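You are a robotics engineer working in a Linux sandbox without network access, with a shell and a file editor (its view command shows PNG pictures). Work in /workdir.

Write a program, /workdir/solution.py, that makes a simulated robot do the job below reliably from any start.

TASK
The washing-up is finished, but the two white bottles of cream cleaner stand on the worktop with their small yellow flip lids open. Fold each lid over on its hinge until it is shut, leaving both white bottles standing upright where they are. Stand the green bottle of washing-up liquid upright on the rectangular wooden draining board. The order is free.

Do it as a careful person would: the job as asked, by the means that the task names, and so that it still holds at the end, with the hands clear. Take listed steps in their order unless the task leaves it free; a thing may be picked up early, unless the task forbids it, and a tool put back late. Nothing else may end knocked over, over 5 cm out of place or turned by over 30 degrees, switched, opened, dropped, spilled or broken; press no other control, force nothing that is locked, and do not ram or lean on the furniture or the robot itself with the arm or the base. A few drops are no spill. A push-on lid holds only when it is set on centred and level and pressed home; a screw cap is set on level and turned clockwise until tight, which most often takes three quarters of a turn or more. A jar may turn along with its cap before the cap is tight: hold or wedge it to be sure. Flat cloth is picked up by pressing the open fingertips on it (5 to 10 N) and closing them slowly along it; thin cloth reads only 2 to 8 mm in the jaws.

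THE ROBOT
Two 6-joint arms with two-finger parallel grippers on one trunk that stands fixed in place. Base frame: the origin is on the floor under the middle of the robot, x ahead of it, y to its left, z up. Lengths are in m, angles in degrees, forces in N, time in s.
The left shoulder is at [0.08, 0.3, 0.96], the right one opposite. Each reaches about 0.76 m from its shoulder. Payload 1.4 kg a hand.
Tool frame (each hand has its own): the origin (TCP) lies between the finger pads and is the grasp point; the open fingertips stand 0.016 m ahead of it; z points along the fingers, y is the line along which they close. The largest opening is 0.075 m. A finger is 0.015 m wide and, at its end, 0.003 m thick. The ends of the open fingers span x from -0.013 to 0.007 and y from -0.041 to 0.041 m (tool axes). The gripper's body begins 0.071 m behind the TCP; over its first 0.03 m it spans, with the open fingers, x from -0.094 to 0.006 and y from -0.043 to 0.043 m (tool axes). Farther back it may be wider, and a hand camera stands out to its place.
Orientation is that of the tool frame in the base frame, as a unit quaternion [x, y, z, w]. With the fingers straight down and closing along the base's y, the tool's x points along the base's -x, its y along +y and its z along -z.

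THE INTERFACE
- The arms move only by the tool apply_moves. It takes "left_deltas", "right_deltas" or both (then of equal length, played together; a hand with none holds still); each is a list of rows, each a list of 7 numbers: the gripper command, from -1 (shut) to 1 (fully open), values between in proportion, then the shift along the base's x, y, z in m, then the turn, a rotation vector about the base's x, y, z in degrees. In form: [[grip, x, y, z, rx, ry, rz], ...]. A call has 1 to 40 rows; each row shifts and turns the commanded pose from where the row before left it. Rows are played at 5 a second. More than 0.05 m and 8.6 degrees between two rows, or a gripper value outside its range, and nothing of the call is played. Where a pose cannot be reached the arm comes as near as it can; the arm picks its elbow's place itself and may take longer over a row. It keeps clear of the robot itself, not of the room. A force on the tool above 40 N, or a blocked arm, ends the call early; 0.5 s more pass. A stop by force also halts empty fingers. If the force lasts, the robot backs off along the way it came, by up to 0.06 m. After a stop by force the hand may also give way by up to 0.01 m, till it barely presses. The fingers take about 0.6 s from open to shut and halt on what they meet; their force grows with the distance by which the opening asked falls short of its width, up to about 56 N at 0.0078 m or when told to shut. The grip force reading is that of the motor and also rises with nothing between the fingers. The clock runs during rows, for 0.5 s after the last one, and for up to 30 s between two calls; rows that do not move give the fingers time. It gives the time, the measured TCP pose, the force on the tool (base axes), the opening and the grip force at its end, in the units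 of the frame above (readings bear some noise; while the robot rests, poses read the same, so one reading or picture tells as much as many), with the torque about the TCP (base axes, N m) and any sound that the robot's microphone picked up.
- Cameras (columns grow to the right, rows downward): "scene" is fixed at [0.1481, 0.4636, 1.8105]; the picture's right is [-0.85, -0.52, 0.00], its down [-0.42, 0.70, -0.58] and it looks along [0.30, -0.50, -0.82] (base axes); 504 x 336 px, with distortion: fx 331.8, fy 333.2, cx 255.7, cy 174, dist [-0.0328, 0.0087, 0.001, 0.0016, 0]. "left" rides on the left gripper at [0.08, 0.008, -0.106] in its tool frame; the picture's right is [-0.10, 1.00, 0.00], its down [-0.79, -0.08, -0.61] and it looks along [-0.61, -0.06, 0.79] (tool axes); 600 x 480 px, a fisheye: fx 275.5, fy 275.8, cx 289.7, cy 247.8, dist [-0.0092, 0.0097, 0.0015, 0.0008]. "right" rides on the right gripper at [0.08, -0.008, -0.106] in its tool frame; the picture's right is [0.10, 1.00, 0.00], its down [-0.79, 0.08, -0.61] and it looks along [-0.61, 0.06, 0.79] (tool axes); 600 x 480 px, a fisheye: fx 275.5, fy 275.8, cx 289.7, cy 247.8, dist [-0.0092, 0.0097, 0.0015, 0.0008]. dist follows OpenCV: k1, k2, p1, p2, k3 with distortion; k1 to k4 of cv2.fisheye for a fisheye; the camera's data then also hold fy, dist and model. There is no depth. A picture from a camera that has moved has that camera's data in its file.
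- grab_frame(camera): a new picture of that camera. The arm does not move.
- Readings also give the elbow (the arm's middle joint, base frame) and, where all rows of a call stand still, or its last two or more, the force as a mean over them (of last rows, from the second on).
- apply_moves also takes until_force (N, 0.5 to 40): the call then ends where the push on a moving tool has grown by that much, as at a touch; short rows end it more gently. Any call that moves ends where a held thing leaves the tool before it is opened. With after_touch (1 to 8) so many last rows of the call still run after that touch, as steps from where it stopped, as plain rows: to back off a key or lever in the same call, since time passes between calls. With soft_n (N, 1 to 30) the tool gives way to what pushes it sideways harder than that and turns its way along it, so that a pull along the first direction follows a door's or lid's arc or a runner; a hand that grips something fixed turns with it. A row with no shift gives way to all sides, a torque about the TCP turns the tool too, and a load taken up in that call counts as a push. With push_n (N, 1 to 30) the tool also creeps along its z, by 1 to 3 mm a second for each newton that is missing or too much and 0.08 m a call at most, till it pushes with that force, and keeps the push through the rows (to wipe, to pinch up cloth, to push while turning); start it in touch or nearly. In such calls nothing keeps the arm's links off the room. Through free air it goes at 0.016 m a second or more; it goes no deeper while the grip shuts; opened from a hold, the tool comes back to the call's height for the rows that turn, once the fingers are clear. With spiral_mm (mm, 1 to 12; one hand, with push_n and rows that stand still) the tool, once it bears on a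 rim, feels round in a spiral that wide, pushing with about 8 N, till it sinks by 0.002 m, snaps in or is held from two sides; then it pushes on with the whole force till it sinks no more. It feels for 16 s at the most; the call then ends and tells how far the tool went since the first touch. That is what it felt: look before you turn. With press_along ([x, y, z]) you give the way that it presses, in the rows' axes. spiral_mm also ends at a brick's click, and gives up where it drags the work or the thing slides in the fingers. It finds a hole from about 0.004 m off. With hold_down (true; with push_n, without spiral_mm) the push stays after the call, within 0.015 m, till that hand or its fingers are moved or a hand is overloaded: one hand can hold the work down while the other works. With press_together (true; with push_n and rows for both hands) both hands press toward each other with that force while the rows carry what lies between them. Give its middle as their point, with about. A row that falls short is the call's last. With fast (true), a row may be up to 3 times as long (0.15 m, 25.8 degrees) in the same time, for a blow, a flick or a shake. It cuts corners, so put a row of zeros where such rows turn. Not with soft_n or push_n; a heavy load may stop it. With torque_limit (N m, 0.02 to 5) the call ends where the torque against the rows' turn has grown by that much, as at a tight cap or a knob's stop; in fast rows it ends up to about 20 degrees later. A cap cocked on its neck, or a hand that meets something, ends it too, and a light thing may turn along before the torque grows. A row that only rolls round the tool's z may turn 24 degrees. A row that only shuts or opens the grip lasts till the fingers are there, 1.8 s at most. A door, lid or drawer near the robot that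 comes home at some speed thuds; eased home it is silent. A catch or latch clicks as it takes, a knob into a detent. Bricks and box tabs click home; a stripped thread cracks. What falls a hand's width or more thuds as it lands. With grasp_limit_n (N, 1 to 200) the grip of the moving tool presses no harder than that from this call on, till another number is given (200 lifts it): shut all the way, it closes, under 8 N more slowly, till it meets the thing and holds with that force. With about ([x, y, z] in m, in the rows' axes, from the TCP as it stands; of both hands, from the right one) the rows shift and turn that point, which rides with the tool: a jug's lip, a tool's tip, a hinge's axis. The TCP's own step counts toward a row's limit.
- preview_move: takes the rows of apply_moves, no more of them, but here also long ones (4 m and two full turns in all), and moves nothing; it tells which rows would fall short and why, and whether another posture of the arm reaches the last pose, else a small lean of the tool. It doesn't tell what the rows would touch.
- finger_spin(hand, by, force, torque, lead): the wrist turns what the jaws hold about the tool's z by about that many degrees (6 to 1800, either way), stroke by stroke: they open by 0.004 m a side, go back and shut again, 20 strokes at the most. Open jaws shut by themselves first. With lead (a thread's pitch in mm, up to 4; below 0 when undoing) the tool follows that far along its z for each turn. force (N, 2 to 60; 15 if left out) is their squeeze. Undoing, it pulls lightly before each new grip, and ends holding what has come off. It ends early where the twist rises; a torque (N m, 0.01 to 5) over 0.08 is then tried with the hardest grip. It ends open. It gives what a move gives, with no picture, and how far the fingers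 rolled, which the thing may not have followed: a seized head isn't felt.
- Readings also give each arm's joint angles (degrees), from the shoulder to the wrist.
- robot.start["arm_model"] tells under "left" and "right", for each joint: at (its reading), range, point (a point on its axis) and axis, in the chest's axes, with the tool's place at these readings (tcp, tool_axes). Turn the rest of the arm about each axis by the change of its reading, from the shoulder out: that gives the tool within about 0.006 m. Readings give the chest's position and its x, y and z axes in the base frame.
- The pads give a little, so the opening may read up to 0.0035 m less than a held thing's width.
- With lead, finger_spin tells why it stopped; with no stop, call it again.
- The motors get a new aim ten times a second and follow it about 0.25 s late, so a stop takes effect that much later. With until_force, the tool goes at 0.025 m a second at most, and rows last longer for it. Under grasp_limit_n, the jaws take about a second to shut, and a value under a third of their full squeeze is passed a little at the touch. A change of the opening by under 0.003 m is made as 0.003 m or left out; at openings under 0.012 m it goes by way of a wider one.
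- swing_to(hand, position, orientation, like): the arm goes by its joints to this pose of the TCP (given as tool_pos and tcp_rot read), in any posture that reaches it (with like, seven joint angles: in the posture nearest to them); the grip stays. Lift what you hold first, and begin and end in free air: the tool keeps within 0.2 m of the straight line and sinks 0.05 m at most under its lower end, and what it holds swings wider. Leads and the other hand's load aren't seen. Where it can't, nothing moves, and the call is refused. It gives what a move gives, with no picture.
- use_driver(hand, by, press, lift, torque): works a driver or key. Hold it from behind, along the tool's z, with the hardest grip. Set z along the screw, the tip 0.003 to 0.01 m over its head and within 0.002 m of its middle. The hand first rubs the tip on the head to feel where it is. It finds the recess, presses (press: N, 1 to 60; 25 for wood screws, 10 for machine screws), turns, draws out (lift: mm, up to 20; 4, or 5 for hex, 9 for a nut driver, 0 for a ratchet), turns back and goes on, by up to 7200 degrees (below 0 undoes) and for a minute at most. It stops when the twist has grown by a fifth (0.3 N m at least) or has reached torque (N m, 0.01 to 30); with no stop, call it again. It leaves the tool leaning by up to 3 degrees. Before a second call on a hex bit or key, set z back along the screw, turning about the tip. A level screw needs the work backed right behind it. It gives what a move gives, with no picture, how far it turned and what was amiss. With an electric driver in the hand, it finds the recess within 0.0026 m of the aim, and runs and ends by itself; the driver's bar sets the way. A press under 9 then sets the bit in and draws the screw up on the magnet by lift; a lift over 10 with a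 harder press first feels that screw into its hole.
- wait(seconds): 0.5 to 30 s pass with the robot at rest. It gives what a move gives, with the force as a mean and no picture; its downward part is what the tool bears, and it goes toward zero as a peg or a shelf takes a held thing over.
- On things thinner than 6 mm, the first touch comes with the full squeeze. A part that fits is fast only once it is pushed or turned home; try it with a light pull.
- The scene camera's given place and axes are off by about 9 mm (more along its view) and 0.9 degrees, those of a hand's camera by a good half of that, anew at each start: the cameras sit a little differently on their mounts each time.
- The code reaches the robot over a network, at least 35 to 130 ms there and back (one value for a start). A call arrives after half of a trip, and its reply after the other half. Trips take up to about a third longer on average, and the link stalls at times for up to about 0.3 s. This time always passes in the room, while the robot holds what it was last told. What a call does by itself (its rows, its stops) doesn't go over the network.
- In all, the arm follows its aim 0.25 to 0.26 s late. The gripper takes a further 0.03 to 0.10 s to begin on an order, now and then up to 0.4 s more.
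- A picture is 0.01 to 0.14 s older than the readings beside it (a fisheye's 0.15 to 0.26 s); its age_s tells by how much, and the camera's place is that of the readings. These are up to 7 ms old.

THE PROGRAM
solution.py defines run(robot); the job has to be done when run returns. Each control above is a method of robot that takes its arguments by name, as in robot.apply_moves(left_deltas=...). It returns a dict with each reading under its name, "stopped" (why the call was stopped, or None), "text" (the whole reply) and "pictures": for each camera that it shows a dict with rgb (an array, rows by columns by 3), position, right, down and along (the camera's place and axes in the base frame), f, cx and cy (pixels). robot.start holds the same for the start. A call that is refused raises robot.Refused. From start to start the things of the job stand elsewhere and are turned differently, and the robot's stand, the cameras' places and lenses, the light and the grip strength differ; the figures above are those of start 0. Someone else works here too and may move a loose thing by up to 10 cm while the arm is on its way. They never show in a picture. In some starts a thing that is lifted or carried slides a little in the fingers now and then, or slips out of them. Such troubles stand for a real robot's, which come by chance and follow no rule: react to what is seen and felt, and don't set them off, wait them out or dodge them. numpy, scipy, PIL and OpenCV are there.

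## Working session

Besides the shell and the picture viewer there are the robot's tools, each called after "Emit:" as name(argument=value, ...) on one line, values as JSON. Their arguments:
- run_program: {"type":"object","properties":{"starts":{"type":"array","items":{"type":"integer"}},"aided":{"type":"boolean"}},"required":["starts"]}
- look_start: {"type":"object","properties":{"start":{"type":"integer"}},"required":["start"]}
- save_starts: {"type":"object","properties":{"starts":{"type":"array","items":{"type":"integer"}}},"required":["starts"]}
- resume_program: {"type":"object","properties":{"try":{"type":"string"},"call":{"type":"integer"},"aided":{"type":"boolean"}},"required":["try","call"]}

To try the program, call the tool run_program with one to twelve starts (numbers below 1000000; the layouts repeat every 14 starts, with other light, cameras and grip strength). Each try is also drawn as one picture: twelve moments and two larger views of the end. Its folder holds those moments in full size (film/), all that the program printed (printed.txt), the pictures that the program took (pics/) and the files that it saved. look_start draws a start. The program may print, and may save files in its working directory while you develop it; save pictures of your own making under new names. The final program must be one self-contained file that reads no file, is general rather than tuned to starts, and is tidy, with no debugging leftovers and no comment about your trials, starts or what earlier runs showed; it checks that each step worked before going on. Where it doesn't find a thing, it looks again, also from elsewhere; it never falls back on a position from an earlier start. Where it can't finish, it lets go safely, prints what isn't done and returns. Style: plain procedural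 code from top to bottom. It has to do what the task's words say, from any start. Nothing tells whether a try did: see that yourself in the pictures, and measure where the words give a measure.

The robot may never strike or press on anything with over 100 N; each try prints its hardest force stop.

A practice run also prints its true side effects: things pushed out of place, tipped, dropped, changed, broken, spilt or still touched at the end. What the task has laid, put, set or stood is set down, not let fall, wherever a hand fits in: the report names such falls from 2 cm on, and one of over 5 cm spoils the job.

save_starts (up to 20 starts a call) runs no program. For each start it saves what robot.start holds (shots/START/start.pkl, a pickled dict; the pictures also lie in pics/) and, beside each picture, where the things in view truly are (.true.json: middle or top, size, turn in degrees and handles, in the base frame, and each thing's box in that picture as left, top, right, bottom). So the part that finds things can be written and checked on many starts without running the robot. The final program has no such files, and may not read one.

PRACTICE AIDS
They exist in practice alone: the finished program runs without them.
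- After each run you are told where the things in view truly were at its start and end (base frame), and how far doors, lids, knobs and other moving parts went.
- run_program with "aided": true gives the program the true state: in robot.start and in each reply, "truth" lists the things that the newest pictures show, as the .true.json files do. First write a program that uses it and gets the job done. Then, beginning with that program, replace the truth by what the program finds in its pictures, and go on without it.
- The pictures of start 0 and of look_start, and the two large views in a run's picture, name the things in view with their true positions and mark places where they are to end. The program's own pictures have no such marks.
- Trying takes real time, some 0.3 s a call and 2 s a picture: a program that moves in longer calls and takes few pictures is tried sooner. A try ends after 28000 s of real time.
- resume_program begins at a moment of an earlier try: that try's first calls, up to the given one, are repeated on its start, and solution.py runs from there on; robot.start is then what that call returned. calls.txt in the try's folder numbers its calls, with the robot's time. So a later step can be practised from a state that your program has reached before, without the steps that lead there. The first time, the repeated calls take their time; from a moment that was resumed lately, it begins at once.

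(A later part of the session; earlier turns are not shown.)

```bash
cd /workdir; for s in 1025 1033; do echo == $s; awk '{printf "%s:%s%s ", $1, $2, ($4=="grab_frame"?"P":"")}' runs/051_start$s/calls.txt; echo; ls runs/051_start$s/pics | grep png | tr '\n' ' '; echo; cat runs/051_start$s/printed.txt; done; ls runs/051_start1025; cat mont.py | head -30
```

```text
== 1025
1:1.8 2:3.5 3:4.7 4:6.6 5:8.3 6:10.1 7:11.2 8:11.3P 9:11.7P 10:11.9P 11:13.8 12:14.0P 13:19.1 14:19.2P 15:21.9 16:22.1P 17:24.3 18:25.4 19:25.5P 20:27.2 21:28.2 22:28.4P 23:33.7 24:36.4 25:38.1 26:39.7 27:42.0 28:44.5 29:45.5 30:45.7P 31:45.9P 32:46.2P 33:48.1 34:48.3P 35:53.6 36:53.8P 37:56.6 38:56.8P 39:59.0 40:60.1 41:61.2 42:62.3 43:62.4P 44:64.2 45:65.2 46:65.4P 47:71.3 48:78.4 49:80.5 50:82.1 51:85.8 52:87.8 53:88.9 54:89.1P 55:89.3P 56:89.4P 57:91.1 58:91.3P 59:95.0 60:97.0 61:97.2P 62:100.1 63:101.2 64:101.3P 65:107.8 66:109.3 67:110.4 68:113.3 69:113.4P 70:115.9 71:117.8 72:119.3 73:120.5 74:120.7P 75:122.4 76:123.7 77:126.2 78:127.4 79:128.6 80:128.7P 81:130.4 82:131.4 83:132.7 84:133.8 85:135.4 86:135.6P 87:138.3 88:140.2 89:142.4 90:142.6P 91:145.5 92:145.7P 93:152.2 94:153.6 95:156.3 96:156.4P 97:159.1 98:161.0 99:162.4 100:163.7 101:163.9P 102:165.3 103:166.4 104:167.7 105:168.8 106:170.5 107:170.6P 108:174.1 109:175.9 
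000_left.png 000_right.png 000_scene.png 009_right.png 010_scene.png 011_left.png 013_right.png 016_right.png 018_right.png 022_right.png 025_right.png 036_right.png 037_scene.png 038_left.png 040_right.png 043_right.png 045_right.png 051_right.png 055_right.png 066_right.png 067_scene.png 068_left.png 070_right.png 074_left.png 078_left.png 084_left.png 090_left.png 097_left.png 104_left.png 109_left.png 111_left.png 117_left.png 123_left.png 129_left.png 
== 1033
1:1.8 2:3.4 3:4.6 4:6.4 5:8.0 6:9.8 7:10.8 8:10.9P 9:11.2P 10:11.3P 11:13.1 12:13.2P 13:18.5 14:18.6P 15:21.3 16:21.4P 17:24.2 18:25.2 19:25.3P 20:30.7 21:32.7 22:34.3 23:35.9 24:37.9 25:40.3 26:41.3 27:41.4P 28:41.5P 29:41.6P 30:43.6 31:43.7P 32:49.3 33:49.4P 34:52.2 35:52.3P 36:55.2 37:56.3 38:56.4P 39:61.8 40:68.8 41:70.4 42:72.8 43:76.2 44:78.4 45:79.4 46:79.5P 47:79.6P 48:79.7P 49:81.7 50:81.8P 51:86.9 52:88.9 53:89.0P 54:92.1 55:92.2P 56:99.1 57:100.5 58:103.3 59:103.4P 60:106.1 61:107.8 62:109.2 63:110.4 64:110.5P 65:112.0 66:113.2 67:114.2 68:115.8 69:115.9P 70:118.9 71:120.7 72:122.7 73:122.8P 74:125.7 75:126.7 76:126.8P 77:133.7 78:135.1 79:137.7 80:137.8P 81:140.5 82:142.3 83:143.7 84:144.9 85:145.0P 86:146.6 87:147.8 88:148.8 89:150.4 90:150.4P 91:153.5 92:155.3 
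000_left.png 000_right.png 000_scene.png 009_right.png 010_scene.png 011_left.png 013_right.png 016_right.png 018_right.png 022_right.png 033_right.png 034_scene.png 035_left.png 037_right.png 040_right.png 042_right.png 046_right.png 057_right.png 058_scene.png 059_left.png 061_right.png 065_left.png 068_left.png 073_left.png 079_left.png 085_left.png 090_left.png 094_left.png 099_left.png 105_left.png 111_left.png 
calls.txt
film
film.png
pics
printed.txt
solution.py
import sys,cv2,numpy as np
# mont.py out cols scale files...
out,cols,sc=sys.argv[1],int(sys.argv[2]),float(sys.argv[3])
ims=[]
for f in sys.argv[4:]:
    im=cv2.imread(f)
    if im.shape[:2]==(480,600): im=im[::-1,::-1].copy()
    im=cv2.resize(im,(int(600*sc),int(480*sc)),interpolation=cv2.INTER_AREA if sc<1 else cv2.INTER_CUBIC)
    cv2.putText(im,f.split('/')[-1][:-4],(3,14),0,0.5,(0,0,255),1)
    ims.append(im)
while len(ims)%cols: ims.append(ims[0]*0)
cv2.imwrite(out,np.vstack([np.hstack(ims[i:i+cols]) for i in range(0,len(ims),cols)]))
```

View /workdir/runs/051_start1025/film.png

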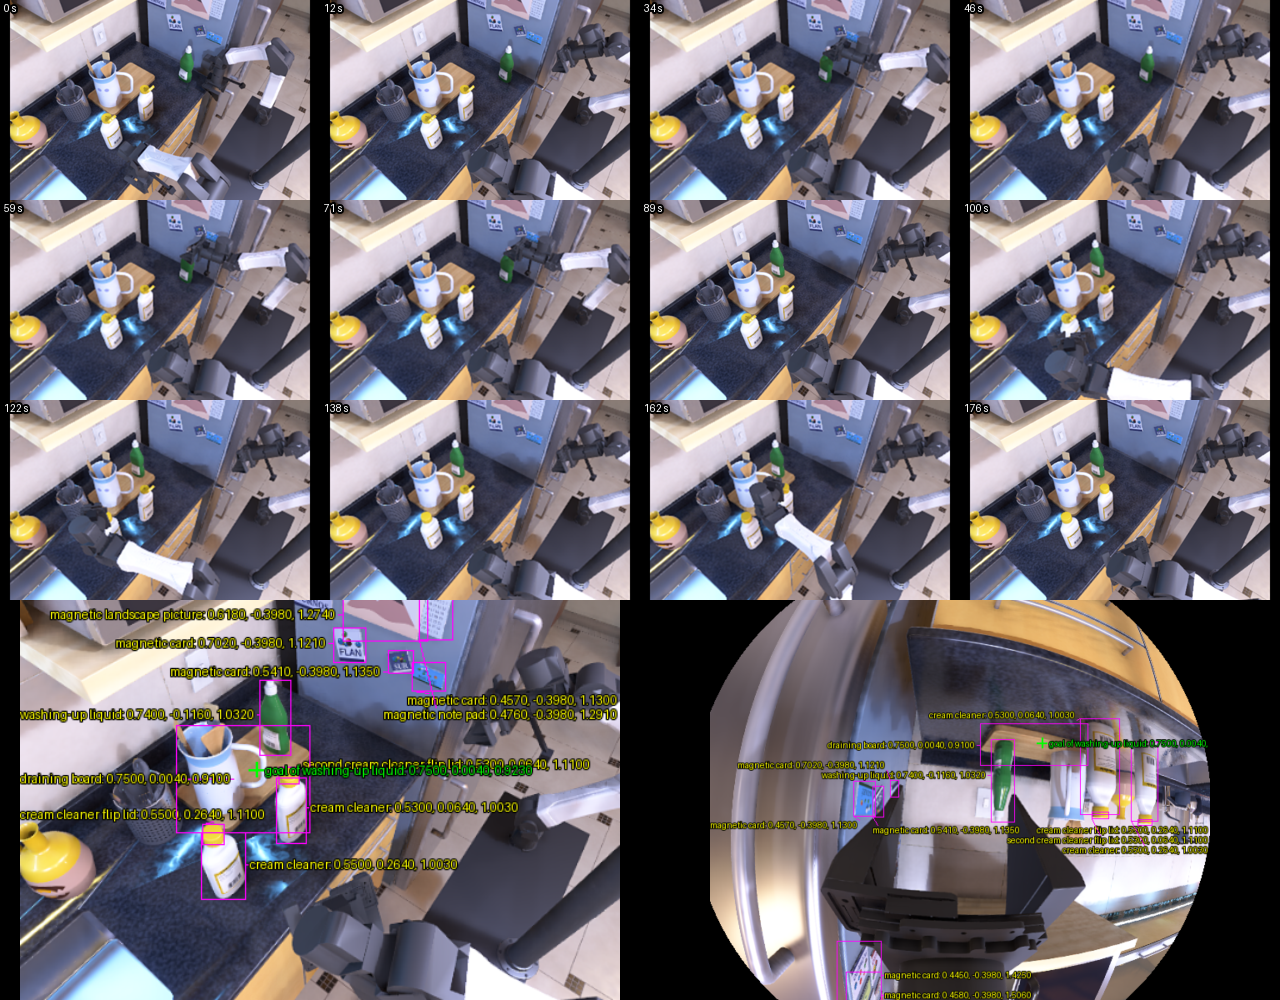

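Emit:
run_program(starts=[2000,2001,2002,2003,2004,2005,2006,2007,2008,2009,2010,2011])

```text
start 2000: the program ran to its end; ended at 121 s after 73 calls; force stops 0; side effects: none; picture: runs/052_start2000/film.png
truly, at the start (base frame, m): cream cleaner flip lid middle [0.517, 0.023, 1.122], turned to 120.0 degrees (shut 0.0, open 150.0); second cream cleaner flip lid middle [0.497, -0.177, 1.122], turned to 120.0 degrees (shut 0.0, open 150.0); washing-up liquid middle [0.437, -0.333, 1.012], turned 117.0 degrees; draining board middle [0.75, -0.237, 0.91], turned -90.0 degrees; cream cleaner middle [0.53, -0.177, 1.003], turned 90.0 degrees; end top drawer middle [0.61, -0.177, 0.735], slid to 0.0 (shut 0.0, open 0.4); cream cleaner middle [0.55, 0.023, 1.003], turned 90.0 degrees; sink cupboard right door middle [0.423, 0.298, 0.481], turned to 0.0 degrees (shut 0.0, open 100.0); wooden spatula middle [0.702, -0.13, 1.056], turned 164.0 degrees
truly, at the end (base frame, m): cream cleaner flip lid middle [0.55, 0.023, 1.11], turned to -0.0 degrees (shut 0.0, open 150.0); second cream cleaner flip lid middle [0.53, -0.177, 1.11], turned to -0.0 degrees (shut 0.0, open 150.0); washing-up liquid middle [0.719, -0.343, 1.033], turned 118.0 degrees; draining board middle [0.75, -0.237, 0.91], turned -90.0 degrees; magnetic card middle [0.457, -0.498, 1.13], turned -180.0 degrees; cream cleaner middle [0.53, -0.177, 1.003], turned 90.0 degrees; magnetic note pad middle [0.476, -0.498, 1.291], turned -180.0 degrees; magnetic card middle [0.541, -0.498, 1.135], turned 180.0 degrees; magnetic card middle [0.445, -0.498, 1.425], turned -180.0 degrees; cream cleaner middle [0.55, 0.023, 1.003], turned 90.0 degrees; magnetic landscape picture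 middle [0.618, -0.498, 1.274], turned -180.0 degrees
truly, parts that move: cream cleaner flip lid turns from 0 (shut) to 150 (open) degrees: 120 at the start, -0 to 120 on the way, -0 at the end; second cream cleaner flip lid turns from 0 (shut) to 150 (open) degrees: 120 at the start, -0 to 120 on the way, -0 at the end; end top drawer slides from 0 (shut) to 400 (open) mm: 0 at the start, 0 to 0 on the way, 0 at the end; sink cupboard right door turns from 0 (shut) to 100 (open) degrees: 0 at the start, 0 to 0 on the way, 0 at the end; microwave timer turns from 0 (shut) to 280 (open) degrees: 0 at the start, 0 to 0 on the way, 0 at the end; worktop light switch turns from -10 (shut) to 10 (open) degrees: 10 at the start, 10 to 10 on the way, 10 at the end

start 2001: the program ran to its end; ended at 163 s after 103 calls; force stops 0; side effects: none; picture: runs/052_start2001/film.png
truly, at the start (base frame, m): cream cleaner flip lid middle [0.517, 0.087, 1.122], turned to 120.0 degrees (shut 0.0, open 150.0); second cream cleaner flip lid middle [0.497, -0.113, 1.122], turned to 120.0 degrees (shut 0.0, open 150.0); washing-up liquid middle [0.404, -0.269, 1.012], turned -59.0 degrees; draining board middle [0.75, -0.173, 0.91], turned -90.0 degrees; cream cleaner middle [0.55, 0.087, 1.003], turned 90.0 degrees; cream cleaner middle [0.53, -0.113, 1.003], turned 90.0 degrees; end top drawer middle [0.61, -0.177, 0.735], slid to 0.0 (shut 0.0, open 0.4); sink cupboard right door middle [0.423, 0.298, 0.481], turned to 0.0 degrees (shut 0.0, open 100.0)
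truly, at the end (base frame, m): cream cleaner flip lid middle [0.551, 0.087, 1.11], turned to -0.0 degrees (shut 0.0, open 150.0); second cream cleaner flip lid middle [0.53, -0.113, 1.11], turned to -0.0 degrees (shut 0.0, open 150.0); washing-up liquid middle [0.741, -0.263, 1.032], turned -60.0 degrees; draining board middle [0.75, -0.173, 0.91], turned -90.0 degrees; magnetic card middle [0.457, -0.498, 1.13], turned -180.0 degrees; magnetic note pad middle [0.476, -0.498, 1.291], turned -180.0 degrees; cream cleaner middle [0.53, -0.113, 1.003], turned 90.0 degrees; magnetic card middle [0.541, -0.498, 1.135], turned 180.0 degrees; cream cleaner middle [0.55, 0.087, 1.003], turned 90.0 degrees; magnetic card middle [0.445, -0.498, 1.425], turned -180.0 degrees; magnetic landscape picture middle [0.618, -0.498, 1.274], turned -180.0 degrees
truly, parts that move: cream cleaner flip lid turns from 0 (shut) to 150 (open) degrees: 120 at the start, -0 to 120 on the way, -0 at the end; second cream cleaner flip lid turns from 0 (shut) to 150 (open) degrees: 120 at the start, -0 to 120 on the way, -0 at the end; end top drawer slides from 0 (shut) to 400 (open) mm: 0 at the start, 0 to 0 on the way, 0 at the end; sink cupboard right door turns from 0 (shut) to 100 (open) degrees: 0 at the start, 0 to 0 on the way, 0 at the end; microwave timer turns from 0 (shut) to 280 (open) degrees: 0 at the start, 0 to 0 on the way, 0 at the end

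start 2002: the program ran to its end; ended at 119 s after 73 calls; force stops 0; side effects: none; picture: runs/052_start2002/film.png
truly, at the start (base frame, m): cream cleaner flip lid middle [0.517, 0.148, 1.122], turned to 120.0 degrees (shut 0.0, open 150.0); second cream cleaner flip lid middle [0.497, -0.052, 1.122], turned to 120.0 degrees (shut 0.0, open 150.0); washing-up liquid middle [0.523, -0.231, 1.012], turned 124.0 degrees; draining board middle [0.75, -0.112, 0.91], turned -90.0 degrees; cream cleaner middle [0.55, 0.148, 1.003], turned 90.0 degrees; end top drawer middle [0.61, -0.377, 0.735], slid to 0.0 (shut 0.0, open 0.4); cream cleaner middle [0.53, -0.052, 1.003], turned 90.0 degrees
truly, at the end (base frame, m): cream cleaner flip lid middle [0.55, 0.148, 1.11], turned to -0.0 degrees (shut 0.0, open 150.0); second cream cleaner flip lid middle [0.53, -0.052, 1.11], turned to 0.0 degrees (shut 0.0, open 150.0); washing-up liquid middle [0.734, -0.207, 1.033], turned 123.0 degrees; draining board middle [0.75, -0.112, 0.91], turned -90.0 degrees; cream cleaner middle [0.55, 0.148, 1.003], turned 90.0 degrees; cream cleaner middle [0.53, -0.052, 1.003], turned 90.0 degrees
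truly, parts that move: cream cleaner flip lid turns from 0 (shut) to 150 (open) degrees: 120 at the start, -0 to 120 on the way, -0 at the end; second cream cleaner flip lid turns from 0 (shut) to 150 (open) degrees: 120 at the start, 0 to 120 on the way, 0 at the end; end top drawer slides from 0 (shut) to 400 (open) mm: 0 at the start, 0 to 0 on the way, 0 at the end; worktop light switch turns from -10 (shut) to 10 (open) degrees: 10 at the start, 10 to 10 on the way, 10 at the end

start 2003: the program ran to its end; ended at 124 s after 80 calls; force stops 0; side effects: none; picture: runs/052_start2003/film.png
truly, at the start (base frame, m): cream cleaner flip lid middle [0.517, 0.17, 1.122], turned to 120.0 degrees (shut 0.0, open 150.0); second cream cleaner flip lid middle [0.497, -0.03, 1.122], turned to 120.0 degrees (shut 0.0, open 150.0); washing-up liquid middle [0.498, -0.241, 1.012], turned 124.0 degrees; draining board middle [0.75, -0.09, 0.91], turned -90.0 degrees; cream cleaner middle [0.55, 0.17, 1.003], turned 90.0 degrees; end top drawer middle [0.61, -0.277, 0.735], slid to 0.0 (shut 0.0, open 0.4); cream cleaner middle [0.53, -0.03, 1.003], turned 90.0 degrees; sink cupboard right door middle [0.423, 0.198, 0.481], turned to 0.0 degrees (shut 0.0, open 100.0)
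truly, at the end (base frame, m): cream cleaner flip lid middle [0.551, 0.17, 1.11], turned to -0.0 degrees (shut 0.0, open 150.0); second cream cleaner flip lid middle [0.53, -0.03, 1.11], turned to 0.0 degrees (shut 0.0, open 150.0); washing-up liquid middle [0.717, -0.165, 1.033], turned 128.0 degrees; draining board middle [0.75, -0.09, 0.91], turned -90.0 degrees; cream cleaner middle [0.55, 0.17, 1.003], turned 90.0 degrees; magnetic card middle [0.457, -0.598, 1.13], turned -180.0 degrees; cream cleaner middle [0.53, -0.03, 1.003], turned 90.0 degrees; magnetic note pad middle [0.476, -0.598, 1.291], turned -180.0 degrees; magnetic card middle [0.541, -0.598, 1.135], turned 180.0 degrees
truly, parts that move: cream cleaner flip lid turns from 0 (shut) to 150 (open) degrees: 120 at the start, -0 to 120 on the way, -0 at the end; second cream cleaner flip lid turns from 0 (shut) to 150 (open) degrees: 120 at the start, 0 to 120 on the way, 0 at the end; end top drawer slides from 0 (shut) to 400 (open) mm: 0 at the start, 0 to 0 on the way, 0 at the end; sink cupboard right door turns from 0 (shut) to 100 (open) degrees: 0 at the start, 0 to 0 on the way, 0 at the end; microwave timer turns from 0 (shut) to 280 (open) degrees: 0 at the start, 0 to 0 on the way, 0 at the end; worktop light switch turns from -10 (shut) to 10 (open) degrees: 10 at the start, 10 to 10 on the way, 10 at the end

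start 2004: the program ran to its end; ended at 118 s after 74 calls; force stops 0; side effects: none; picture: runs/052_start2004/film.png
truly, at the start (base frame, m): cream cleaner flip lid middle [0.517, 0.047, 1.122], turned to 120.0 degrees (shut 0.0, open 150.0); second cream cleaner flip lid middle [0.497, -0.153, 1.122], turned to 120.0 degrees (shut 0.0, open 150.0); washing-up liquid middle [0.54, -0.318, 1.012], turned 2.0 degrees; draining board middle [0.75, -0.213, 0.91], turned -90.0 degrees; cream cleaner middle [0.53, -0.153, 1.003], turned 90.0 degrees; magnetic card middle [0.457, -0.498, 1.13], turned -180.0 degrees; end top drawer middle [0.61, -0.177, 0.735], slid to 0.0 (shut 0.0, open 0.4); cream cleaner middle [0.55, 0.047, 1.003], turned 90.0 degrees; magnetic card middle [0.541, -0.498, 1.135], turned 180.0 degrees; sink cupboard right door middle [0.423, 0.298, 0.481], turned to 0.0 degrees (shut 0.0, open 100.0)
truly, at the end (base frame, m): cream cleaner flip lid middle [0.55, 0.047, 1.11], turned to -0.0 degrees (shut 0.0, open 150.0); second cream cleaner flip lid middle [0.53, -0.153, 1.11], turned to -0.0 degrees (shut 0.0, open 150.0); washing-up liquid middle [0.741, -0.317, 1.032], turned 3.0 degrees; draining board middle [0.75, -0.213, 0.91], turned -90.0 degrees; magnetic card middle [0.457, -0.498, 1.13], turned -180.0 degrees; cream cleaner middle [0.53, -0.153, 1.003], turned 90.0 degrees; magnetic note pad middle [0.476, -0.498, 1.291], turned -180.0 degrees; magnetic card middle [0.541, -0.498, 1.135], turned 180.0 degrees; cream cleaner middle [0.55, 0.047, 1.003], turned 90.0 degrees; magnetic card middle [0.445, -0.498, 1.425], turned -180.0 degrees; magnetic landscape picture middle [0.618, -0.498, 1.274],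 turned -180.0 degrees
truly, parts that move: cream cleaner flip lid turns from 0 (shut) to 150 (open) degrees: 120 at the start, -0 to 120 on the way, -0 at the end; second cream cleaner flip lid turns from 0 (shut) to 150 (open) degrees: 120 at the start, -0 to 120 on the way, -0 at the end; end top drawer slides from 0 (shut) to 400 (open) mm: 0 at the start, 0 to 0 on the way, 0 at the end; sink cupboard right door turns from 0 (shut) to 100 (open) degrees: 0 at the start, 0 to 0 on the way, 0 at the end; microwave timer turns from 0 (shut) to 280 (open) degrees: 0 at the start, 0 to 0 on the way, 0 at the end; worktop light switch turns from -10 (shut) to 10 (open) degrees: 10 at the start, 10 to 10 on the way, 10 at the end

start 2005: the program ran to its end; ended at 123 s after 76 calls; force stops 0; side effects: none; picture: runs/052_start2005/film.png
truly, at the start (base frame, m): cream cleaner flip lid middle [0.517, 0.264, 1.122], turned to 120.0 degrees (shut 0.0, open 150.0); second cream cleaner flip lid middle [0.497, 0.064, 1.122], turned to 120.0 degrees (shut 0.0, open 150.0); washing-up liquid middle [0.521, -0.265, 1.012], turned -9.0 degrees; draining board middle [0.75, 0.004, 0.91], turned -90.0 degrees; cream cleaner middle [0.55, 0.264, 1.003], turned 90.0 degrees; cream cleaner middle [0.53, 0.064, 1.003], turned 90.0 degrees; end top drawer middle [0.61, -0.077, 0.735], slid to 0.0 (shut 0.0, open 0.4); sink cupboard right door middle [0.423, 0.398, 0.481], turned to 0.0 degrees (shut 0.0, open 100.0)
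truly, at the end (base frame, m): cream cleaner flip lid middle [0.55, 0.264, 1.11], turned to 0.0 degrees (shut 0.0, open 150.0); second cream cleaner flip lid middle [0.53, 0.064, 1.11], turned to 0.0 degrees (shut 0.0, open 150.0); washing-up liquid middle [0.741, -0.118, 1.033], turned 2.0 degrees; draining board middle [0.75, 0.004, 0.91], turned -90.0 degrees; magnetic card middle [0.457, -0.398, 1.13], turned -180.0 degrees; magnetic note pad middle [0.476, -0.398, 1.291], turned -180.0 degrees; magnetic card middle [0.541, -0.398, 1.135], turned 180.0 degrees; cream cleaner middle [0.55, 0.264, 1.003], turned 90.0 degrees; magnetic card middle [0.445, -0.398, 1.425], turned -180.0 degrees; cream cleaner middle [0.53, 0.064, 1.003], turned 90.0 degrees; magnetic landscape picture middle [0.618, -0.398, 1.274], turned -180.0 degrees; magnetic card middle [0.458, -0.398, 1.506], turned -180.0 degrees; magnetic card middle [0.702, -0.398, 1.121], turned 180.0 degrees
truly, parts that move: cream cleaner flip lid turns from 0 (shut) to 150 (open) degrees: 120 at the start, 0 to 120 on the way, 0 at the end; second cream cleaner flip lid turns from 0 (shut) to 150 (open) degrees: 120 at the start, 0 to 120 on the way, 0 at the end; end top drawer slides from 0 (shut) to 400 (open) mm: 0 at the start, 0 to 0 on the way, 0 at the end; sink cupboard right door turns from 0 (shut) to 100 (open) degrees: 0 at the start, 0 to 0 on the way, 0 at the end; microwave timer turns from 0 (shut) to 280 (open) degrees: 0 at the start, 0 to 0 on the way, 0 at the end; worktop light switch turns from -10 (shut) to 10 (open) degrees: 10 at the start, 10 to 10 on the way, 10 at the end

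start 2006: the program ran to its end; ended at 124 s after 76 calls; force stops 0; side effects: none; picture: runs/052_start2006/film.png
truly, at the start (base frame, m): cream cleaner flip lid middle [0.517, 0.141, 1.122], turned to 120.0 degrees (shut 0.0, open 150.0); second cream cleaner flip lid middle [0.497, -0.059, 1.122], turned to 120.0 degrees (shut 0.0, open 150.0); washing-up liquid middle [0.514, -0.214, 1.012], turned -156.0 degrees; draining board middle [0.75, -0.119, 0.91], turned -90.0 degrees; magnetic card middle [0.457, -0.398, 1.13], turned -180.0 degrees; cream cleaner middle [0.55, 0.141, 1.003], turned 90.0 degrees; cream cleaner middle [0.53, -0.059, 1.003], turned 90.0 degrees; magnetic card middle [0.541, -0.398, 1.135], turned 180.0 degrees; end top drawer middle [0.61, -0.077, 0.735], slid to 0.0 (shut 0.0, open 0.4); sink cupboard right door middle [0.423, 0.398, 0.481], turned to 0.0 degrees (shut 0.0, open 100.0)
truly, at the end (base frame, m): cream cleaner flip lid middle [0.55, 0.141, 1.11], turned to -0.0 degrees (shut 0.0, open 150.0); second cream cleaner flip lid middle [0.53, -0.059, 1.11], turned to -0.0 degrees (shut 0.0, open 150.0); washing-up liquid middle [0.738, -0.198, 1.033], turned -157.0 degrees; draining board middle [0.75, -0.119, 0.91], turned -90.0 degrees; magnetic card middle [0.457, -0.398, 1.13], turned -180.0 degrees; magnetic note pad middle [0.476, -0.398, 1.291], turned -180.0 degrees; magnetic card middle [0.541, -0.398, 1.135], turned 180.0 degrees; cream cleaner middle [0.55, 0.141, 1.003], turned 90.0 degrees; magnetic card middle [0.445, -0.398, 1.425], turned -180.0 degrees; cream cleaner middle [0.53, -0.059, 1.003], turned 90.0 degrees; magnetic landscape picture middle [0.618, -0.398, 1.274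], turned -180.0 degrees; magnetic card middle [0.458, -0.398, 1.506], turned -180.0 degrees
truly, parts that move: cream cleaner flip lid turns from 0 (shut) to 150 (open) degrees: 120 at the start, -0 to 120 on the way, -0 at the end; second cream cleaner flip lid turns from 0 (shut) to 150 (open) degrees: 120 at the start, -0 to 120 on the way, -0 at the end; end top drawer slides from 0 (shut) to 400 (open) mm: 0 at the start, 0 to 0 on the way, 0 at the end; sink cupboard right door turns from 0 (shut) to 100 (open) degrees: 0 at the start, 0 to 0 on the way, 0 at the end; microwave timer turns from 0 (shut) to 280 (open) degrees: 0 at the start, 0 to 0 on the way, 0 at the end; worktop light switch turns from -10 (shut) to 10 (open) degrees: 10 at the start, 10 to 10 on the way, 10 at the end

start 2007: the program ran to its end; ended at 128 s after 74 calls; force stops 0; side effects: none; picture: runs/052_start2007/film.png
truly, at the start (base frame, m): cream cleaner flip lid middle [0.517, 0.141, 1.122], turned to 120.0 degrees (shut 0.0, open 150.0); second cream cleaner flip lid middle [0.497, -0.059, 1.122], turned to 120.0 degrees (shut 0.0, open 150.0); washing-up liquid middle [0.506, -0.163, 1.012], turned -82.0 degrees; draining board middle [0.75, -0.119, 0.91], turned -90.0 degrees; cream cleaner middle [0.55, 0.141, 1.003], turned 90.0 degrees; cream cleaner middle [0.53, -0.059, 1.003], turned 90.0 degrees; end top drawer middle [0.61, -0.177, 0.735], slid to 0.0 (shut 0.0, open 0.4); sink cupboard right door middle [0.423, 0.298, 0.481], turned to 0.0 degrees (shut 0.0, open 100.0)
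truly, at the end (base frame, m): cream cleaner flip lid middle [0.55, 0.141, 1.11], turned to -0.0 degrees (shut 0.0, open 150.0); second cream cleaner flip lid middle [0.53, -0.059, 1.11], turned to -0.0 degrees (shut 0.0, open 150.0); washing-up liquid middle [0.731, -0.22, 1.032], turned -93.0 degrees; draining board middle [0.75, -0.119, 0.91], turned -90.0 degrees; magnetic card middle [0.457, -0.498, 1.13], turned -180.0 degrees; magnetic note pad middle [0.476, -0.498, 1.291], turned -180.0 degrees; cream cleaner middle [0.55, 0.141, 1.003], turned 90.0 degrees; magnetic card middle [0.541, -0.498, 1.135], turned 180.0 degrees; cream cleaner middle [0.53, -0.059, 1.003], turned 90.0 degrees; magnetic card middle [0.445, -0.498, 1.425], turned -180.0 degrees; magnetic landscape picture middle [0.618, -0.498, 1.274], turned -180.0 degrees
truly, parts that move: cream cleaner flip lid turns from 0 (shut) to 150 (open) degrees: 120 at the start, -0 to 120 on the way, -0 at the end; second cream cleaner flip lid turns from 0 (shut) to 150 (open) degrees: 120 at the start, -0 to 120 on the way, -0 at the end; end top drawer slides from 0 (shut) to 400 (open) mm: 0 at the start, 0 to 0 on the way, 0 at the end; sink cupboard right door turns from 0 (shut) to 100 (open) degrees: 0 at the start, 0 to 0 on the way, 0 at the end; microwave timer turns from 0 (shut) to 280 (open) degrees: 0 at the start, 0 to 0 on the way, 0 at the end; worktop light switch turns from -10 (shut) to 10 (open) degrees: 10 at the start, 10 to 10 on the way, 10 at the end

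start 2008: the simulator could not run this start; take another

start 2009: the program ran to its end; ended at 121 s after 75 calls; force stops 0; side effects: none; picture: runs/052_start2009/film.png
truly, at the start (base frame, m): cream cleaner flip lid middle [0.517, 0.21, 1.122], turned to 120.0 degrees (shut 0.0, open 150.0); second cream cleaner flip lid middle [0.497, 0.01, 1.122], turned to 120.0 degrees (shut 0.0, open 150.0); washing-up liquid middle [0.459, -0.127, 1.012], turned -64.0 degrees; draining board middle [0.75, -0.05, 0.91], turned -90.0 degrees; cream cleaner middle [0.55, 0.21, 1.003], turned 90.0 degrees; end top drawer middle [0.61, -0.277, 0.735], slid to 0.0 (shut 0.0, open 0.4); cream cleaner middle [0.53, 0.01, 1.003], turned 90.0 degrees; magnetic card middle [0.457, -0.598, 1.13], turned -180.0 degrees; sink cupboard right door middle [0.423, 0.198, 0.481], turned to 0.0 degrees (shut 0.0, open 100.0)
truly, at the end (base frame, m): cream cleaner flip lid middle [0.55, 0.21, 1.11], turned to -0.0 degrees (shut 0.0, open 150.0); second cream cleaner flip lid middle [0.53, 0.01, 1.11], turned to -0.0 degrees (shut 0.0, open 150.0); washing-up liquid middle [0.716, -0.144, 1.033], turned -73.0 degrees; draining board middle [0.75, -0.05, 0.91], turned -90.0 degrees; cream cleaner middle [0.55, 0.21, 1.003], turned 90.0 degrees; magnetic card middle [0.457, -0.598, 1.13], turned -180.0 degrees; cream cleaner middle [0.53, 0.01, 1.003], turned 90.0 degrees; magnetic note pad middle [0.476, -0.598, 1.291], turned -180.0 degrees; magnetic card middle [0.541, -0.598, 1.135], turned 180.0 degrees
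truly, parts that move: cream cleaner flip lid turns from 0 (shut) to 150 (open) degrees: 120 at the start, -0 to 120 on the way, -0 at the end; second cream cleaner flip lid turns from 0 (shut) to 150 (open) degrees: 120 at the start, -0 to 120 on the way, -0 at the end; end top drawer slides from 0 (shut) to 400 (open) mm: 0 at the start, 0 to 0 on the way, 0 at the end; sink cupboard right door turns from 0 (shut) to 100 (open) degrees: 0 at the start, 0 to 0 on the way, 0 at the end; worktop light switch turns from -10 (shut) to 10 (open) degrees: 10 at the start, 10 to 10 on the way, 10 at the end

start 2010: the program ran to its end; ended at 127 s after 79 calls; force stops 0; side effects: none; picture: runs/052_start2010/film.png
truly, at the start (base frame, m): cream cleaner flip lid middle [0.5, 0.27, 1.122], turned to 120.0 degrees (shut 0.0, open 150.0); second cream cleaner flip lid middle [0.48, 0.07, 1.122], turned to 120.0 degrees (shut 0.0, open 150.0); washing-up liquid middle [0.405, -0.195, 1.012], turned -48.0 degrees; draining board middle [0.733, 0.01, 0.91], turned -90.0 degrees; magnetic card middle [0.491, -0.448, 1.135], turned 180.0 degrees; magnetic card middle [0.652, -0.448, 1.121], turned 180.0 degrees; magnetic landscape picture middle [0.568, -0.448, 1.274], turned -180.0 degrees; magnetic note pad middle [0.426, -0.448, 1.291], turned -180.0 degrees; cream cleaner middle [0.533, 0.27, 1.003], turned 90.0 degrees; end top drawer middle [0.56, -0.127, 0.735], slid to 0.0 (shut 0.0, open 0.4); magnetic card middle [0.781, -0.448, 1.222], turned -180.0 degrees; cream cleaner middle [0.513, 0.07, 1.003], turned 90.0 degrees; magnetic card middle [0.719, -0.448, 1.369], turned 180.0 degrees; magnetic card middle [0.788, -0.448, 1.326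], turned 180.0 degrees; pastry brush middle [0.734, 0.077, 1.05], turned -67.0 degrees
truly, at the end (base frame, m): cream cleaner flip lid middle [0.533, 0.27, 1.11], turned to -0.0 degrees (shut 0.0, open 150.0); second cream cleaner flip lid middle [0.513, 0.07, 1.11], turned to -0.0 degrees (shut 0.0, open 150.0); washing-up liquid middle [0.708, -0.097, 1.032], turned -47.0 degrees; draining board middle [0.733, 0.01, 0.91], turned -90.0 degrees; magnetic card middle [0.407, -0.448, 1.13], turned -180.0 degrees; magnetic note pad middle [0.426, -0.448, 1.291], turned -180.0 degrees; magnetic card middle [0.491, -0.448, 1.135], turned 180.0 degrees; cream cleaner middle [0.533, 0.27, 1.003], turned 90.0 degrees; cream cleaner middle [0.513, 0.07, 1.003], turned 90.0 degrees; magnetic card middle [0.395, -0.448, 1.425], turned -180.0 degrees; magnetic landscape picture middle [0.568, -0.448, 1.274], turned -180.0 degrees; magnetic card middle [0.408, -0.448, 1.506], turned -180.0 degrees; magnetic card middle [0.652, -0.448, 1.121], turned 180.0 degrees
truly, parts that move: cream cleaner flip lid turns from 0 (shut) to 150 (open) degrees: 120 at the start, -0 to 120 on the way, -0 at the end; second cream cleaner flip lid turns from 0 (shut) to 150 (open) degrees: 120 at the start, -0 to 120 on the way, -0 at the end; end top drawer slides from 0 (shut) to 400 (open) mm: 0 at the start, 0 to 0 on the way, 0 at the end; microwave timer turns from 0 (shut) to 280 (open) degrees: 0 at the start, 0 to 0 on the way, 0 at the end

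start 2011: the program ran to its end; ended at 120 s after 74 calls; force stops 0; side effects: none; picture: runs/052_start2011/film.png
truly, at the start (base frame, m): cream cleaner flip lid middle [0.467, 0.1, 1.122], turned to 120.0 degrees (shut 0.0, open 150.0); second cream cleaner flip lid middle [0.447, -0.1, 1.122], turned to 120.0 degrees (shut 0.0, open 150.0); washing-up liquid middle [0.455, -0.308, 1.012], turned -20.0 degrees; draining board middle [0.7, -0.16, 0.91], turned -90.0 degrees; magnetic card middle [0.407, -0.498, 1.13], turned -180.0 degrees; cream cleaner middle [0.48, -0.1, 1.003], turned 90.0 degrees; magnetic card middle [0.491, -0.498, 1.135], turned 180.0 degrees; cream cleaner middle [0.5, 0.1, 1.003], turned 90.0 degrees; magnetic note pad middle [0.426, -0.498, 1.291], turned -180.0 degrees; magnetic card middle [0.652, -0.498, 1.121], turned 180.0 degrees; magnetic landscape picture middle [0.568, -0.498, 1.274], turned -180.0 degrees; wooden spatula middle [0.652, -0.053, 1.056], turned 164.0 degrees; end top drawer middle [0.56, -0.177, 0.735], slid to 0.0 (shut 0.0, open 0.4); enamel jug middle [0.656, -0.08, 1.02], turned -148.0 degrees; pastry brush middle [0.701, -0.093, 1.05], turned -67.0 degrees; wooden spoon middle [0.705, -0.029, 1.06], turned 63.0 degrees
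truly, at the end (base frame, m): cream cleaner flip lid middle [0.5, 0.1, 1.11], turned to -0.0 degrees (shut 0.0, open 150.0); second cream cleaner flip lid middle [0.48, -0.1, 1.11], turned to -0.0 degrees (shut 0.0, open 150.0); washing-up liquid middle [0.69, -0.257, 1.033], turned -16.0 degrees; draining board middle [0.7, -0.16, 0.91], turned -90.0 degrees; magnetic card middle [0.407, -0.498, 1.13], turned -180.0 degrees; magnetic card middle [0.491, -0.498, 1.135], turned 180.0 degrees; magnetic note pad middle [0.426, -0.498, 1.291], turned -180.0 degrees; cream cleaner middle [0.48, -0.1, 1.003], turned 90.0 degrees; cream cleaner middle [0.5, 0.1, 1.003], turned 90.0 degrees; magnetic card middle [0.395, -0.498, 1.425], turned -180.0 degrees; magnetic landscape picture middle [0.568, -0.498, 1.274], turned -180.0 degrees; magnetic card middle [0.652, -0.498, 1.121], turned 180.0 degrees
truly, parts that move: cream cleaner flip lid turns from 0 (shut) to 150 (open) degrees: 120 at the start, -0 to 120 on the way, -0 at the end; second cream cleaner flip lid turns from 0 (shut) to 150 (open) degrees: 120 at the start, -0 to 120 on the way, -0 at the end; end top drawer slides from 0 (shut) to 400 (open) mm: 0 at the start, 0 to 0 on the way, 0 at the end; worktop light switch turns from -10 (shut) to 10 (open) degrees: 10 at the start, 10 to 10 on the way, 10 at the end; microwave timer turns from 0 (shut) to 280 (open) degrees: 0 at the start, 0 to 0 on the way, 0 at the end
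```

```bash
cd /workdir; for s in 2001; do echo == $s; awk '{printf "%s:%s%s ", $1, $2, ($4=="grab_frame"?"P":"")}' runs/052_start$s/calls.txt; echo; ls runs/052_start$s/pics | grep png | tr '\n' ' '; echo; cat runs/052_start$s/printed.txt; done; cat runs/05[012]_start*/printed.txt | wc -c
```

```text
== 2001
1:1.8 2:3.3 3:5.0 4:6.8 5:8.3 6:10.1 7:11.1 8:11.1P 9:11.4P 10:11.5P 11:13.6 12:13.6P 13:19.0 14:19.1P 15:21.8 16:21.8P 17:24.6 18:25.6 19:25.6P 20:27.3 21:27.4P 22:32.8 23:35.6 24:37.2 25:38.8 26:40.1 27:42.5 28:43.5 29:43.5P 30:43.6P 31:43.7P 32:45.2 33:45.3P 34:50.6 35:50.7P 36:53.5 37:53.5P 38:56.2 39:57.2 40:57.3P 41:58.8 42:58.9P 43:64.0 44:71.0 45:72.5 46:74.5 47:78.1 48:80.0 49:81.0 50:81.1P 51:81.2P 52:81.2P 53:83.0 54:83.0P 55:87.6 56:89.8 57:89.9P 58:92.7 59:92.7P 60:99.5 61:100.8 62:101.8 63:104.6 64:104.6P 65:107.3 66:109.0 67:110.4 68:111.8 69:111.8P 70:113.2 71:114.3 72:116.7 73:117.9 74:118.8 75:118.9P 76:120.2 77:121.5 78:122.5 79:124.0 80:124.1P 81:127.3 82:129.1 83:131.1 84:131.1P 85:133.8 86:133.8P 87:140.3 88:141.6 89:142.6 90:145.4 91:145.4P 92:147.7 93:149.5 94:151.0 95:152.2 96:152.2P 97:153.8 98:154.9 99:155.9 100:157.4 101:157.5P 102:160.9 103:162.7 
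000_left.png 000_right.png 000_scene.png 010_right.png 011_scene.png 012_left.png 014_right.png 017_right.png 019_right.png 023_right.png 025_right.png 035_right.png 036_scene.png 037_left.png 039_right.png 042_right.png 044_right.png 048_right.png 050_right.png 061_right.png 062_scene.png 063_left.png 065_right.png 069_left.png 072_left.png 078_left.png 084_left.png 091_left.png 097_left.png 102_right.png 104_right.png 110_right.png 116_right.png 122_right.png 
0
```

View /workdir/runs/052_start2001/film.png

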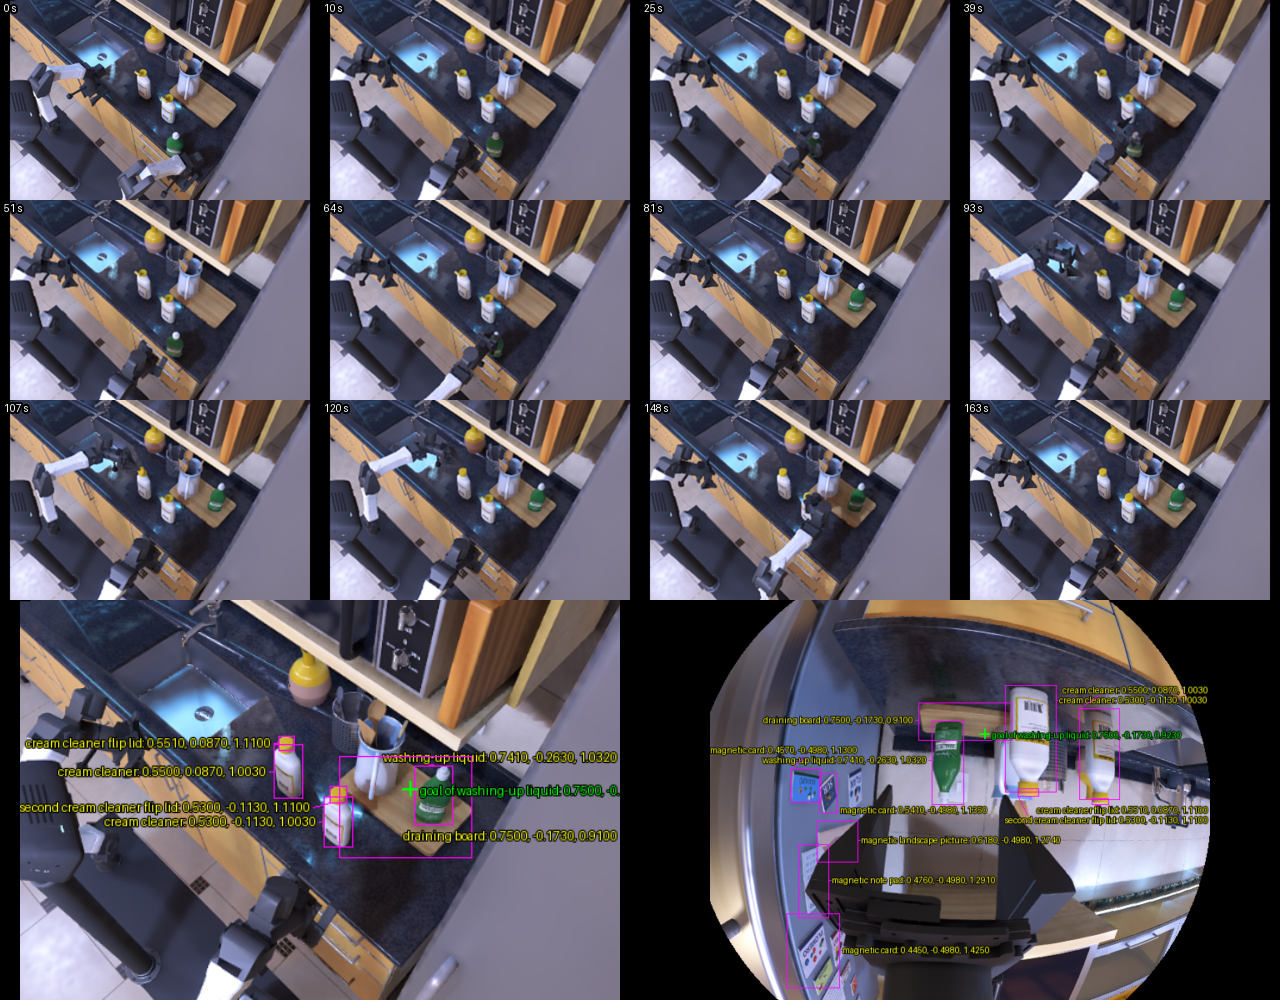

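```bash
cd /workdir && cmp solution.py v050.py && cat > solution.py <<'E'
def run(robot):
    print("stopped:", robot.start.get("stopped"), "| width", robot.start.get("right_grip_width"))
E
```

```text
(no output)
```

Emit:
resume_program(try="051_start1025", call=24)

```text
start 1025: the program ran to its end; ended at 36 s after 0 calls; force stops 0; side effects: none; picture: runs/053_start1025/film.png
truly, at the start (base frame, m): cream cleaner flip lid middle [0.517, 0.264, 1.122], turned to 120.0 degrees (shut 0.0, open 150.0); second cream cleaner flip lid middle [0.497, 0.064, 1.122], turned to 120.0 degrees (shut 0.0, open 150.0); washing-up liquid middle [0.521, -0.265, 1.012], turned -9.0 degrees; draining board middle [0.75, 0.004, 0.91], turned -90.0 degrees; cream cleaner middle [0.55, 0.264, 1.003], turned 90.0 degrees; magnetic card middle [0.457, -0.398, 1.13], turned -180.0 degrees; cream cleaner middle [0.53, 0.064, 1.003], turned 90.0 degrees; magnetic card middle [0.541, -0.398, 1.135], turned 180.0 degrees; end top drawer middle [0.61, -0.077, 0.735], slid to 0.0 (shut 0.0, open 0.4); sink cupboard right door middle [0.423, 0.398, 0.481], turned to 0.0 degrees (shut 0.0, open 100.0)
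truly, at the end (base frame, m): cream cleaner flip lid middle [0.517, 0.264, 1.122], turned to 120.0 degrees (shut 0.0, open 150.0); second cream cleaner flip lid middle [0.497, 0.064, 1.122], turned to 120.0 degrees (shut 0.0, open 150.0); washing-up liquid middle [0.516, -0.265, 1.013], turned -9.0 degrees; draining board middle [0.75, 0.004, 0.91], turned -90.0 degrees; magnetic card middle [0.541, -0.398, 1.135], turned 180.0 degrees; magnetic card middle [0.457, -0.398, 1.13], turned -180.0 degrees; magnetic note pad middle [0.476, -0.398, 1.291], turned -180.0 degrees; magnetic landscape picture middle [0.618, -0.398, 1.274], turned -180.0 degrees; magnetic card middle [0.702, -0.398, 1.121], turned 180.0 degrees; magnetic card middle [0.445, -0.398, 1.425], turned -180.0 degrees; magnetic note pad middle [0.677, -0.398, 1.422], turned 180.0 degrees; magnetic card middle [0.57, -0.398, 1.491], turned -180.0 degrees; cream cleaner middle [0.55, 0.264, 1.003], turned 90.0 degrees; magnetic card middle [0.769, -0.398, 1.369], turned 180.0 degrees; magnetic card middle [0.831, -0.398, 1.222], turned -180.0 degrees; magnetic card middle [0.458, -0.398, 1.506], turned -180.0 degrees
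truly, parts that move: cream cleaner flip lid turns from 0 (shut) to 150 (open) degrees: 120 at the start, 120 to 120 on the way, 120 at the end; second cream cleaner flip lid turns from 0 (shut) to 150 (open) degrees: 120 at the start, 120 to 120 on the way, 120 at the end; end top drawer slides from 0 (shut) to 400 (open) mm: 0 at the start, 0 to 0 on the way, 0 at the end; sink cupboard right door turns from 0 (shut) to 100 (open) degrees: 0 at the start, 0 to 0 on the way, 0 at the end
stopped: stopped in row 7 (right hand): the held thing left the tool; the commanded pose is now the measured one | width 0.0078
```

Emit:
resume_program(try="051_start1033", call=21)

```text
start 1033: the program ran to its end; ended at 33 s after 0 calls; force stops 0; side effects: none; picture: runs/054_start1033/film.png
truly, at the start (base frame, m): cream cleaner flip lid middle [0.517, 0.351, 1.122], turned to 120.0 degrees (shut 0.0, open 150.0); second cream cleaner flip lid middle [0.497, 0.151, 1.122], turned to 120.0 degrees (shut 0.0, open 150.0); washing-up liquid middle [0.497, -0.141, 1.012], turned 98.0 degrees; draining board middle [0.75, 0.091, 0.91], turned -90.0 degrees; cream cleaner middle [0.55, 0.351, 1.003], turned 90.0 degrees; cream cleaner middle [0.53, 0.151, 1.003], turned 90.0 degrees; end top drawer middle [0.61, -0.177, 0.735], slid to 0.0 (shut 0.0, open 0.4); sink cupboard right door middle [0.423, 0.298, 0.481], turned to 0.0 degrees (shut 0.0, open 100.0); wooden spatula middle [0.702, 0.198, 1.056], turned 164.0 degrees
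truly, at the end (base frame, m): cream cleaner flip lid middle [0.517, 0.351, 1.122], turned to 120.0 degrees (shut 0.0, open 150.0); second cream cleaner flip lid middle [0.497, 0.151, 1.122], turned to 120.0 degrees (shut 0.0, open 150.0); washing-up liquid middle [0.492, -0.143, 1.013], turned 99.0 degrees; draining board middle [0.75, 0.091, 0.91], turned -90.0 degrees; cream cleaner middle [0.55, 0.351, 1.003], turned 90.0 degrees; cream cleaner middle [0.53, 0.151, 1.003], turned 90.0 degrees; magnetic landscape picture middle [0.618, -0.498, 1.274], turned -180.0 degrees; pastry brush middle [0.751, 0.158, 1.05], turned -67.0 degrees; wooden spatula middle [0.702, 0.198, 1.056], turned 164.0 degrees; magnetic card middle [0.445, -0.498, 1.425], turned -180.0 degrees; enamel jug middle [0.706, 0.171, 1.02], turned -148.0 degrees
truly, parts that move: cream cleaner flip lid turns from 0 (shut) to 150 (open) degrees: 120 at the start, 120 to 120 on the way, 120 at the end; second cream cleaner flip lid turns from 0 (shut) to 150 (open) degrees: 120 at the start, 120 to 120 on the way, 120 at the end; end top drawer slides from 0 (shut) to 400 (open) mm: 0 at the start, 0 to 0 on the way, 0 at the end; sink cupboard right door turns from 0 (shut) to 100 (open) degrees: 0 at the start, 0 to 0 on the way, 0 at the end
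stopped: stopped in row 8 (right hand): the held thing left the tool; the commanded pose is now the measured one | width 0.0192
```

Emit:
resume_program(try="052_start2001", call=23)

```text
start 2001: the program ran to its end; ended at 36 s after 0 calls; force stops 0; side effects: none; picture: runs/055_start2001/film.png
truly, at the start (base frame, m): cream cleaner flip lid middle [0.517, 0.087, 1.122], turned to 120.0 degrees (shut 0.0, open 150.0); second cream cleaner flip lid middle [0.497, -0.113, 1.122], turned to 120.0 degrees (shut 0.0, open 150.0); washing-up liquid middle [0.404, -0.269, 1.012], turned -59.0 degrees; draining board middle [0.75, -0.173, 0.91], turned -90.0 degrees; cream cleaner middle [0.55, 0.087, 1.003], turned 90.0 degrees; cream cleaner middle [0.53, -0.113, 1.003], turned 90.0 degrees; end top drawer middle [0.61, -0.177, 0.735], slid to 0.0 (shut 0.0, open 0.4); sink cupboard right door middle [0.423, 0.298, 0.481], turned to 0.0 degrees (shut 0.0, open 100.0)
truly, at the end (base frame, m): cream cleaner flip lid middle [0.517, 0.087, 1.122], turned to 120.0 degrees (shut 0.0, open 150.0); second cream cleaner flip lid middle [0.497, -0.113, 1.122], turned to 120.0 degrees (shut 0.0, open 150.0); washing-up liquid middle [0.406, -0.269, 1.012], turned -59.0 degrees; draining board middle [0.75, -0.173, 0.91], turned -90.0 degrees; magnetic card middle [0.457, -0.498, 1.13], turned -180.0 degrees; magnetic note pad middle [0.476, -0.498, 1.291], turned -180.0 degrees; magnetic card middle [0.541, -0.498, 1.135], turned 180.0 degrees; cream cleaner middle [0.53, -0.113, 1.003], turned 90.0 degrees; magnetic landscape picture middle [0.618, -0.498, 1.274], turned -180.0 degrees; magnetic card middle [0.445, -0.498, 1.425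], turned -180.0 degrees; cream cleaner middle [0.55, 0.087, 1.003], turned 90.0 degrees; magnetic card middle [0.702, -0.498, 1.121], turned 180.0 degrees; magnetic card middle [0.458, -0.498, 1.506], turned -180.0 degrees; wooden spatula middle [0.702, -0.066, 1.056], turned 164.0 degrees; magnetic card middle [0.57, -0.498, 1.491], turned -180.0 degrees; microwave timer middle [0.558, -0.203, 1.573], turned to 0.0 degrees (shut 0.0, open 280.0)
truly, parts that move: cream cleaner flip lid turns from 0 (shut) to 150 (open) degrees: 120 at the start, 120 to 120 on the way, 120 at the end; second cream cleaner flip lid turns from 0 (shut) to 150 (open) degrees: 120 at the start, 120 to 120 on the way, 120 at the end; end top drawer slides from 0 (shut) to 400 (open) mm: 0 at the start, 0 to 0 on the way, 0 at the end; sink cupboard right door turns from 0 (shut) to 100 (open) degrees: 0 at the start, 0 to 0 on the way, 0 at the end; microwave timer turns from 0 (shut) to 280 (open) degrees: 0 at the start, 0 to 0 on the way, 0 at the end
stopped: stopped in row 6 (right hand): the held thing left the tool; the commanded pose is now the measured one | width 0.0
```

```bash
cd /workdir && cat solution.py | head -5; cp v050.py solution.py && cmp solution.py runs/052_start2011/solution.py && echo "same as the file tried in run 052" && awk 'length>100' solution.py && OMP_NUM_THREADS=1 python3 smoke.py 036_start85; ls runs | tail -4
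```

```text
def run(robot):
    print("stopped:", robot.start.get("stopped"), "| width", robot.start.get("right_grip_width"))
same as the file tried in run 052
r8 s9 l10 r12 r14 r16 r19 r19 r19 r27 s28 l29 r31 l34 l36 l40 l51 l56 r60 r63 r67 r72 r77 
smoke done 48 moves
052_start2011
053_start1025
054_start1033
055_start2001
```

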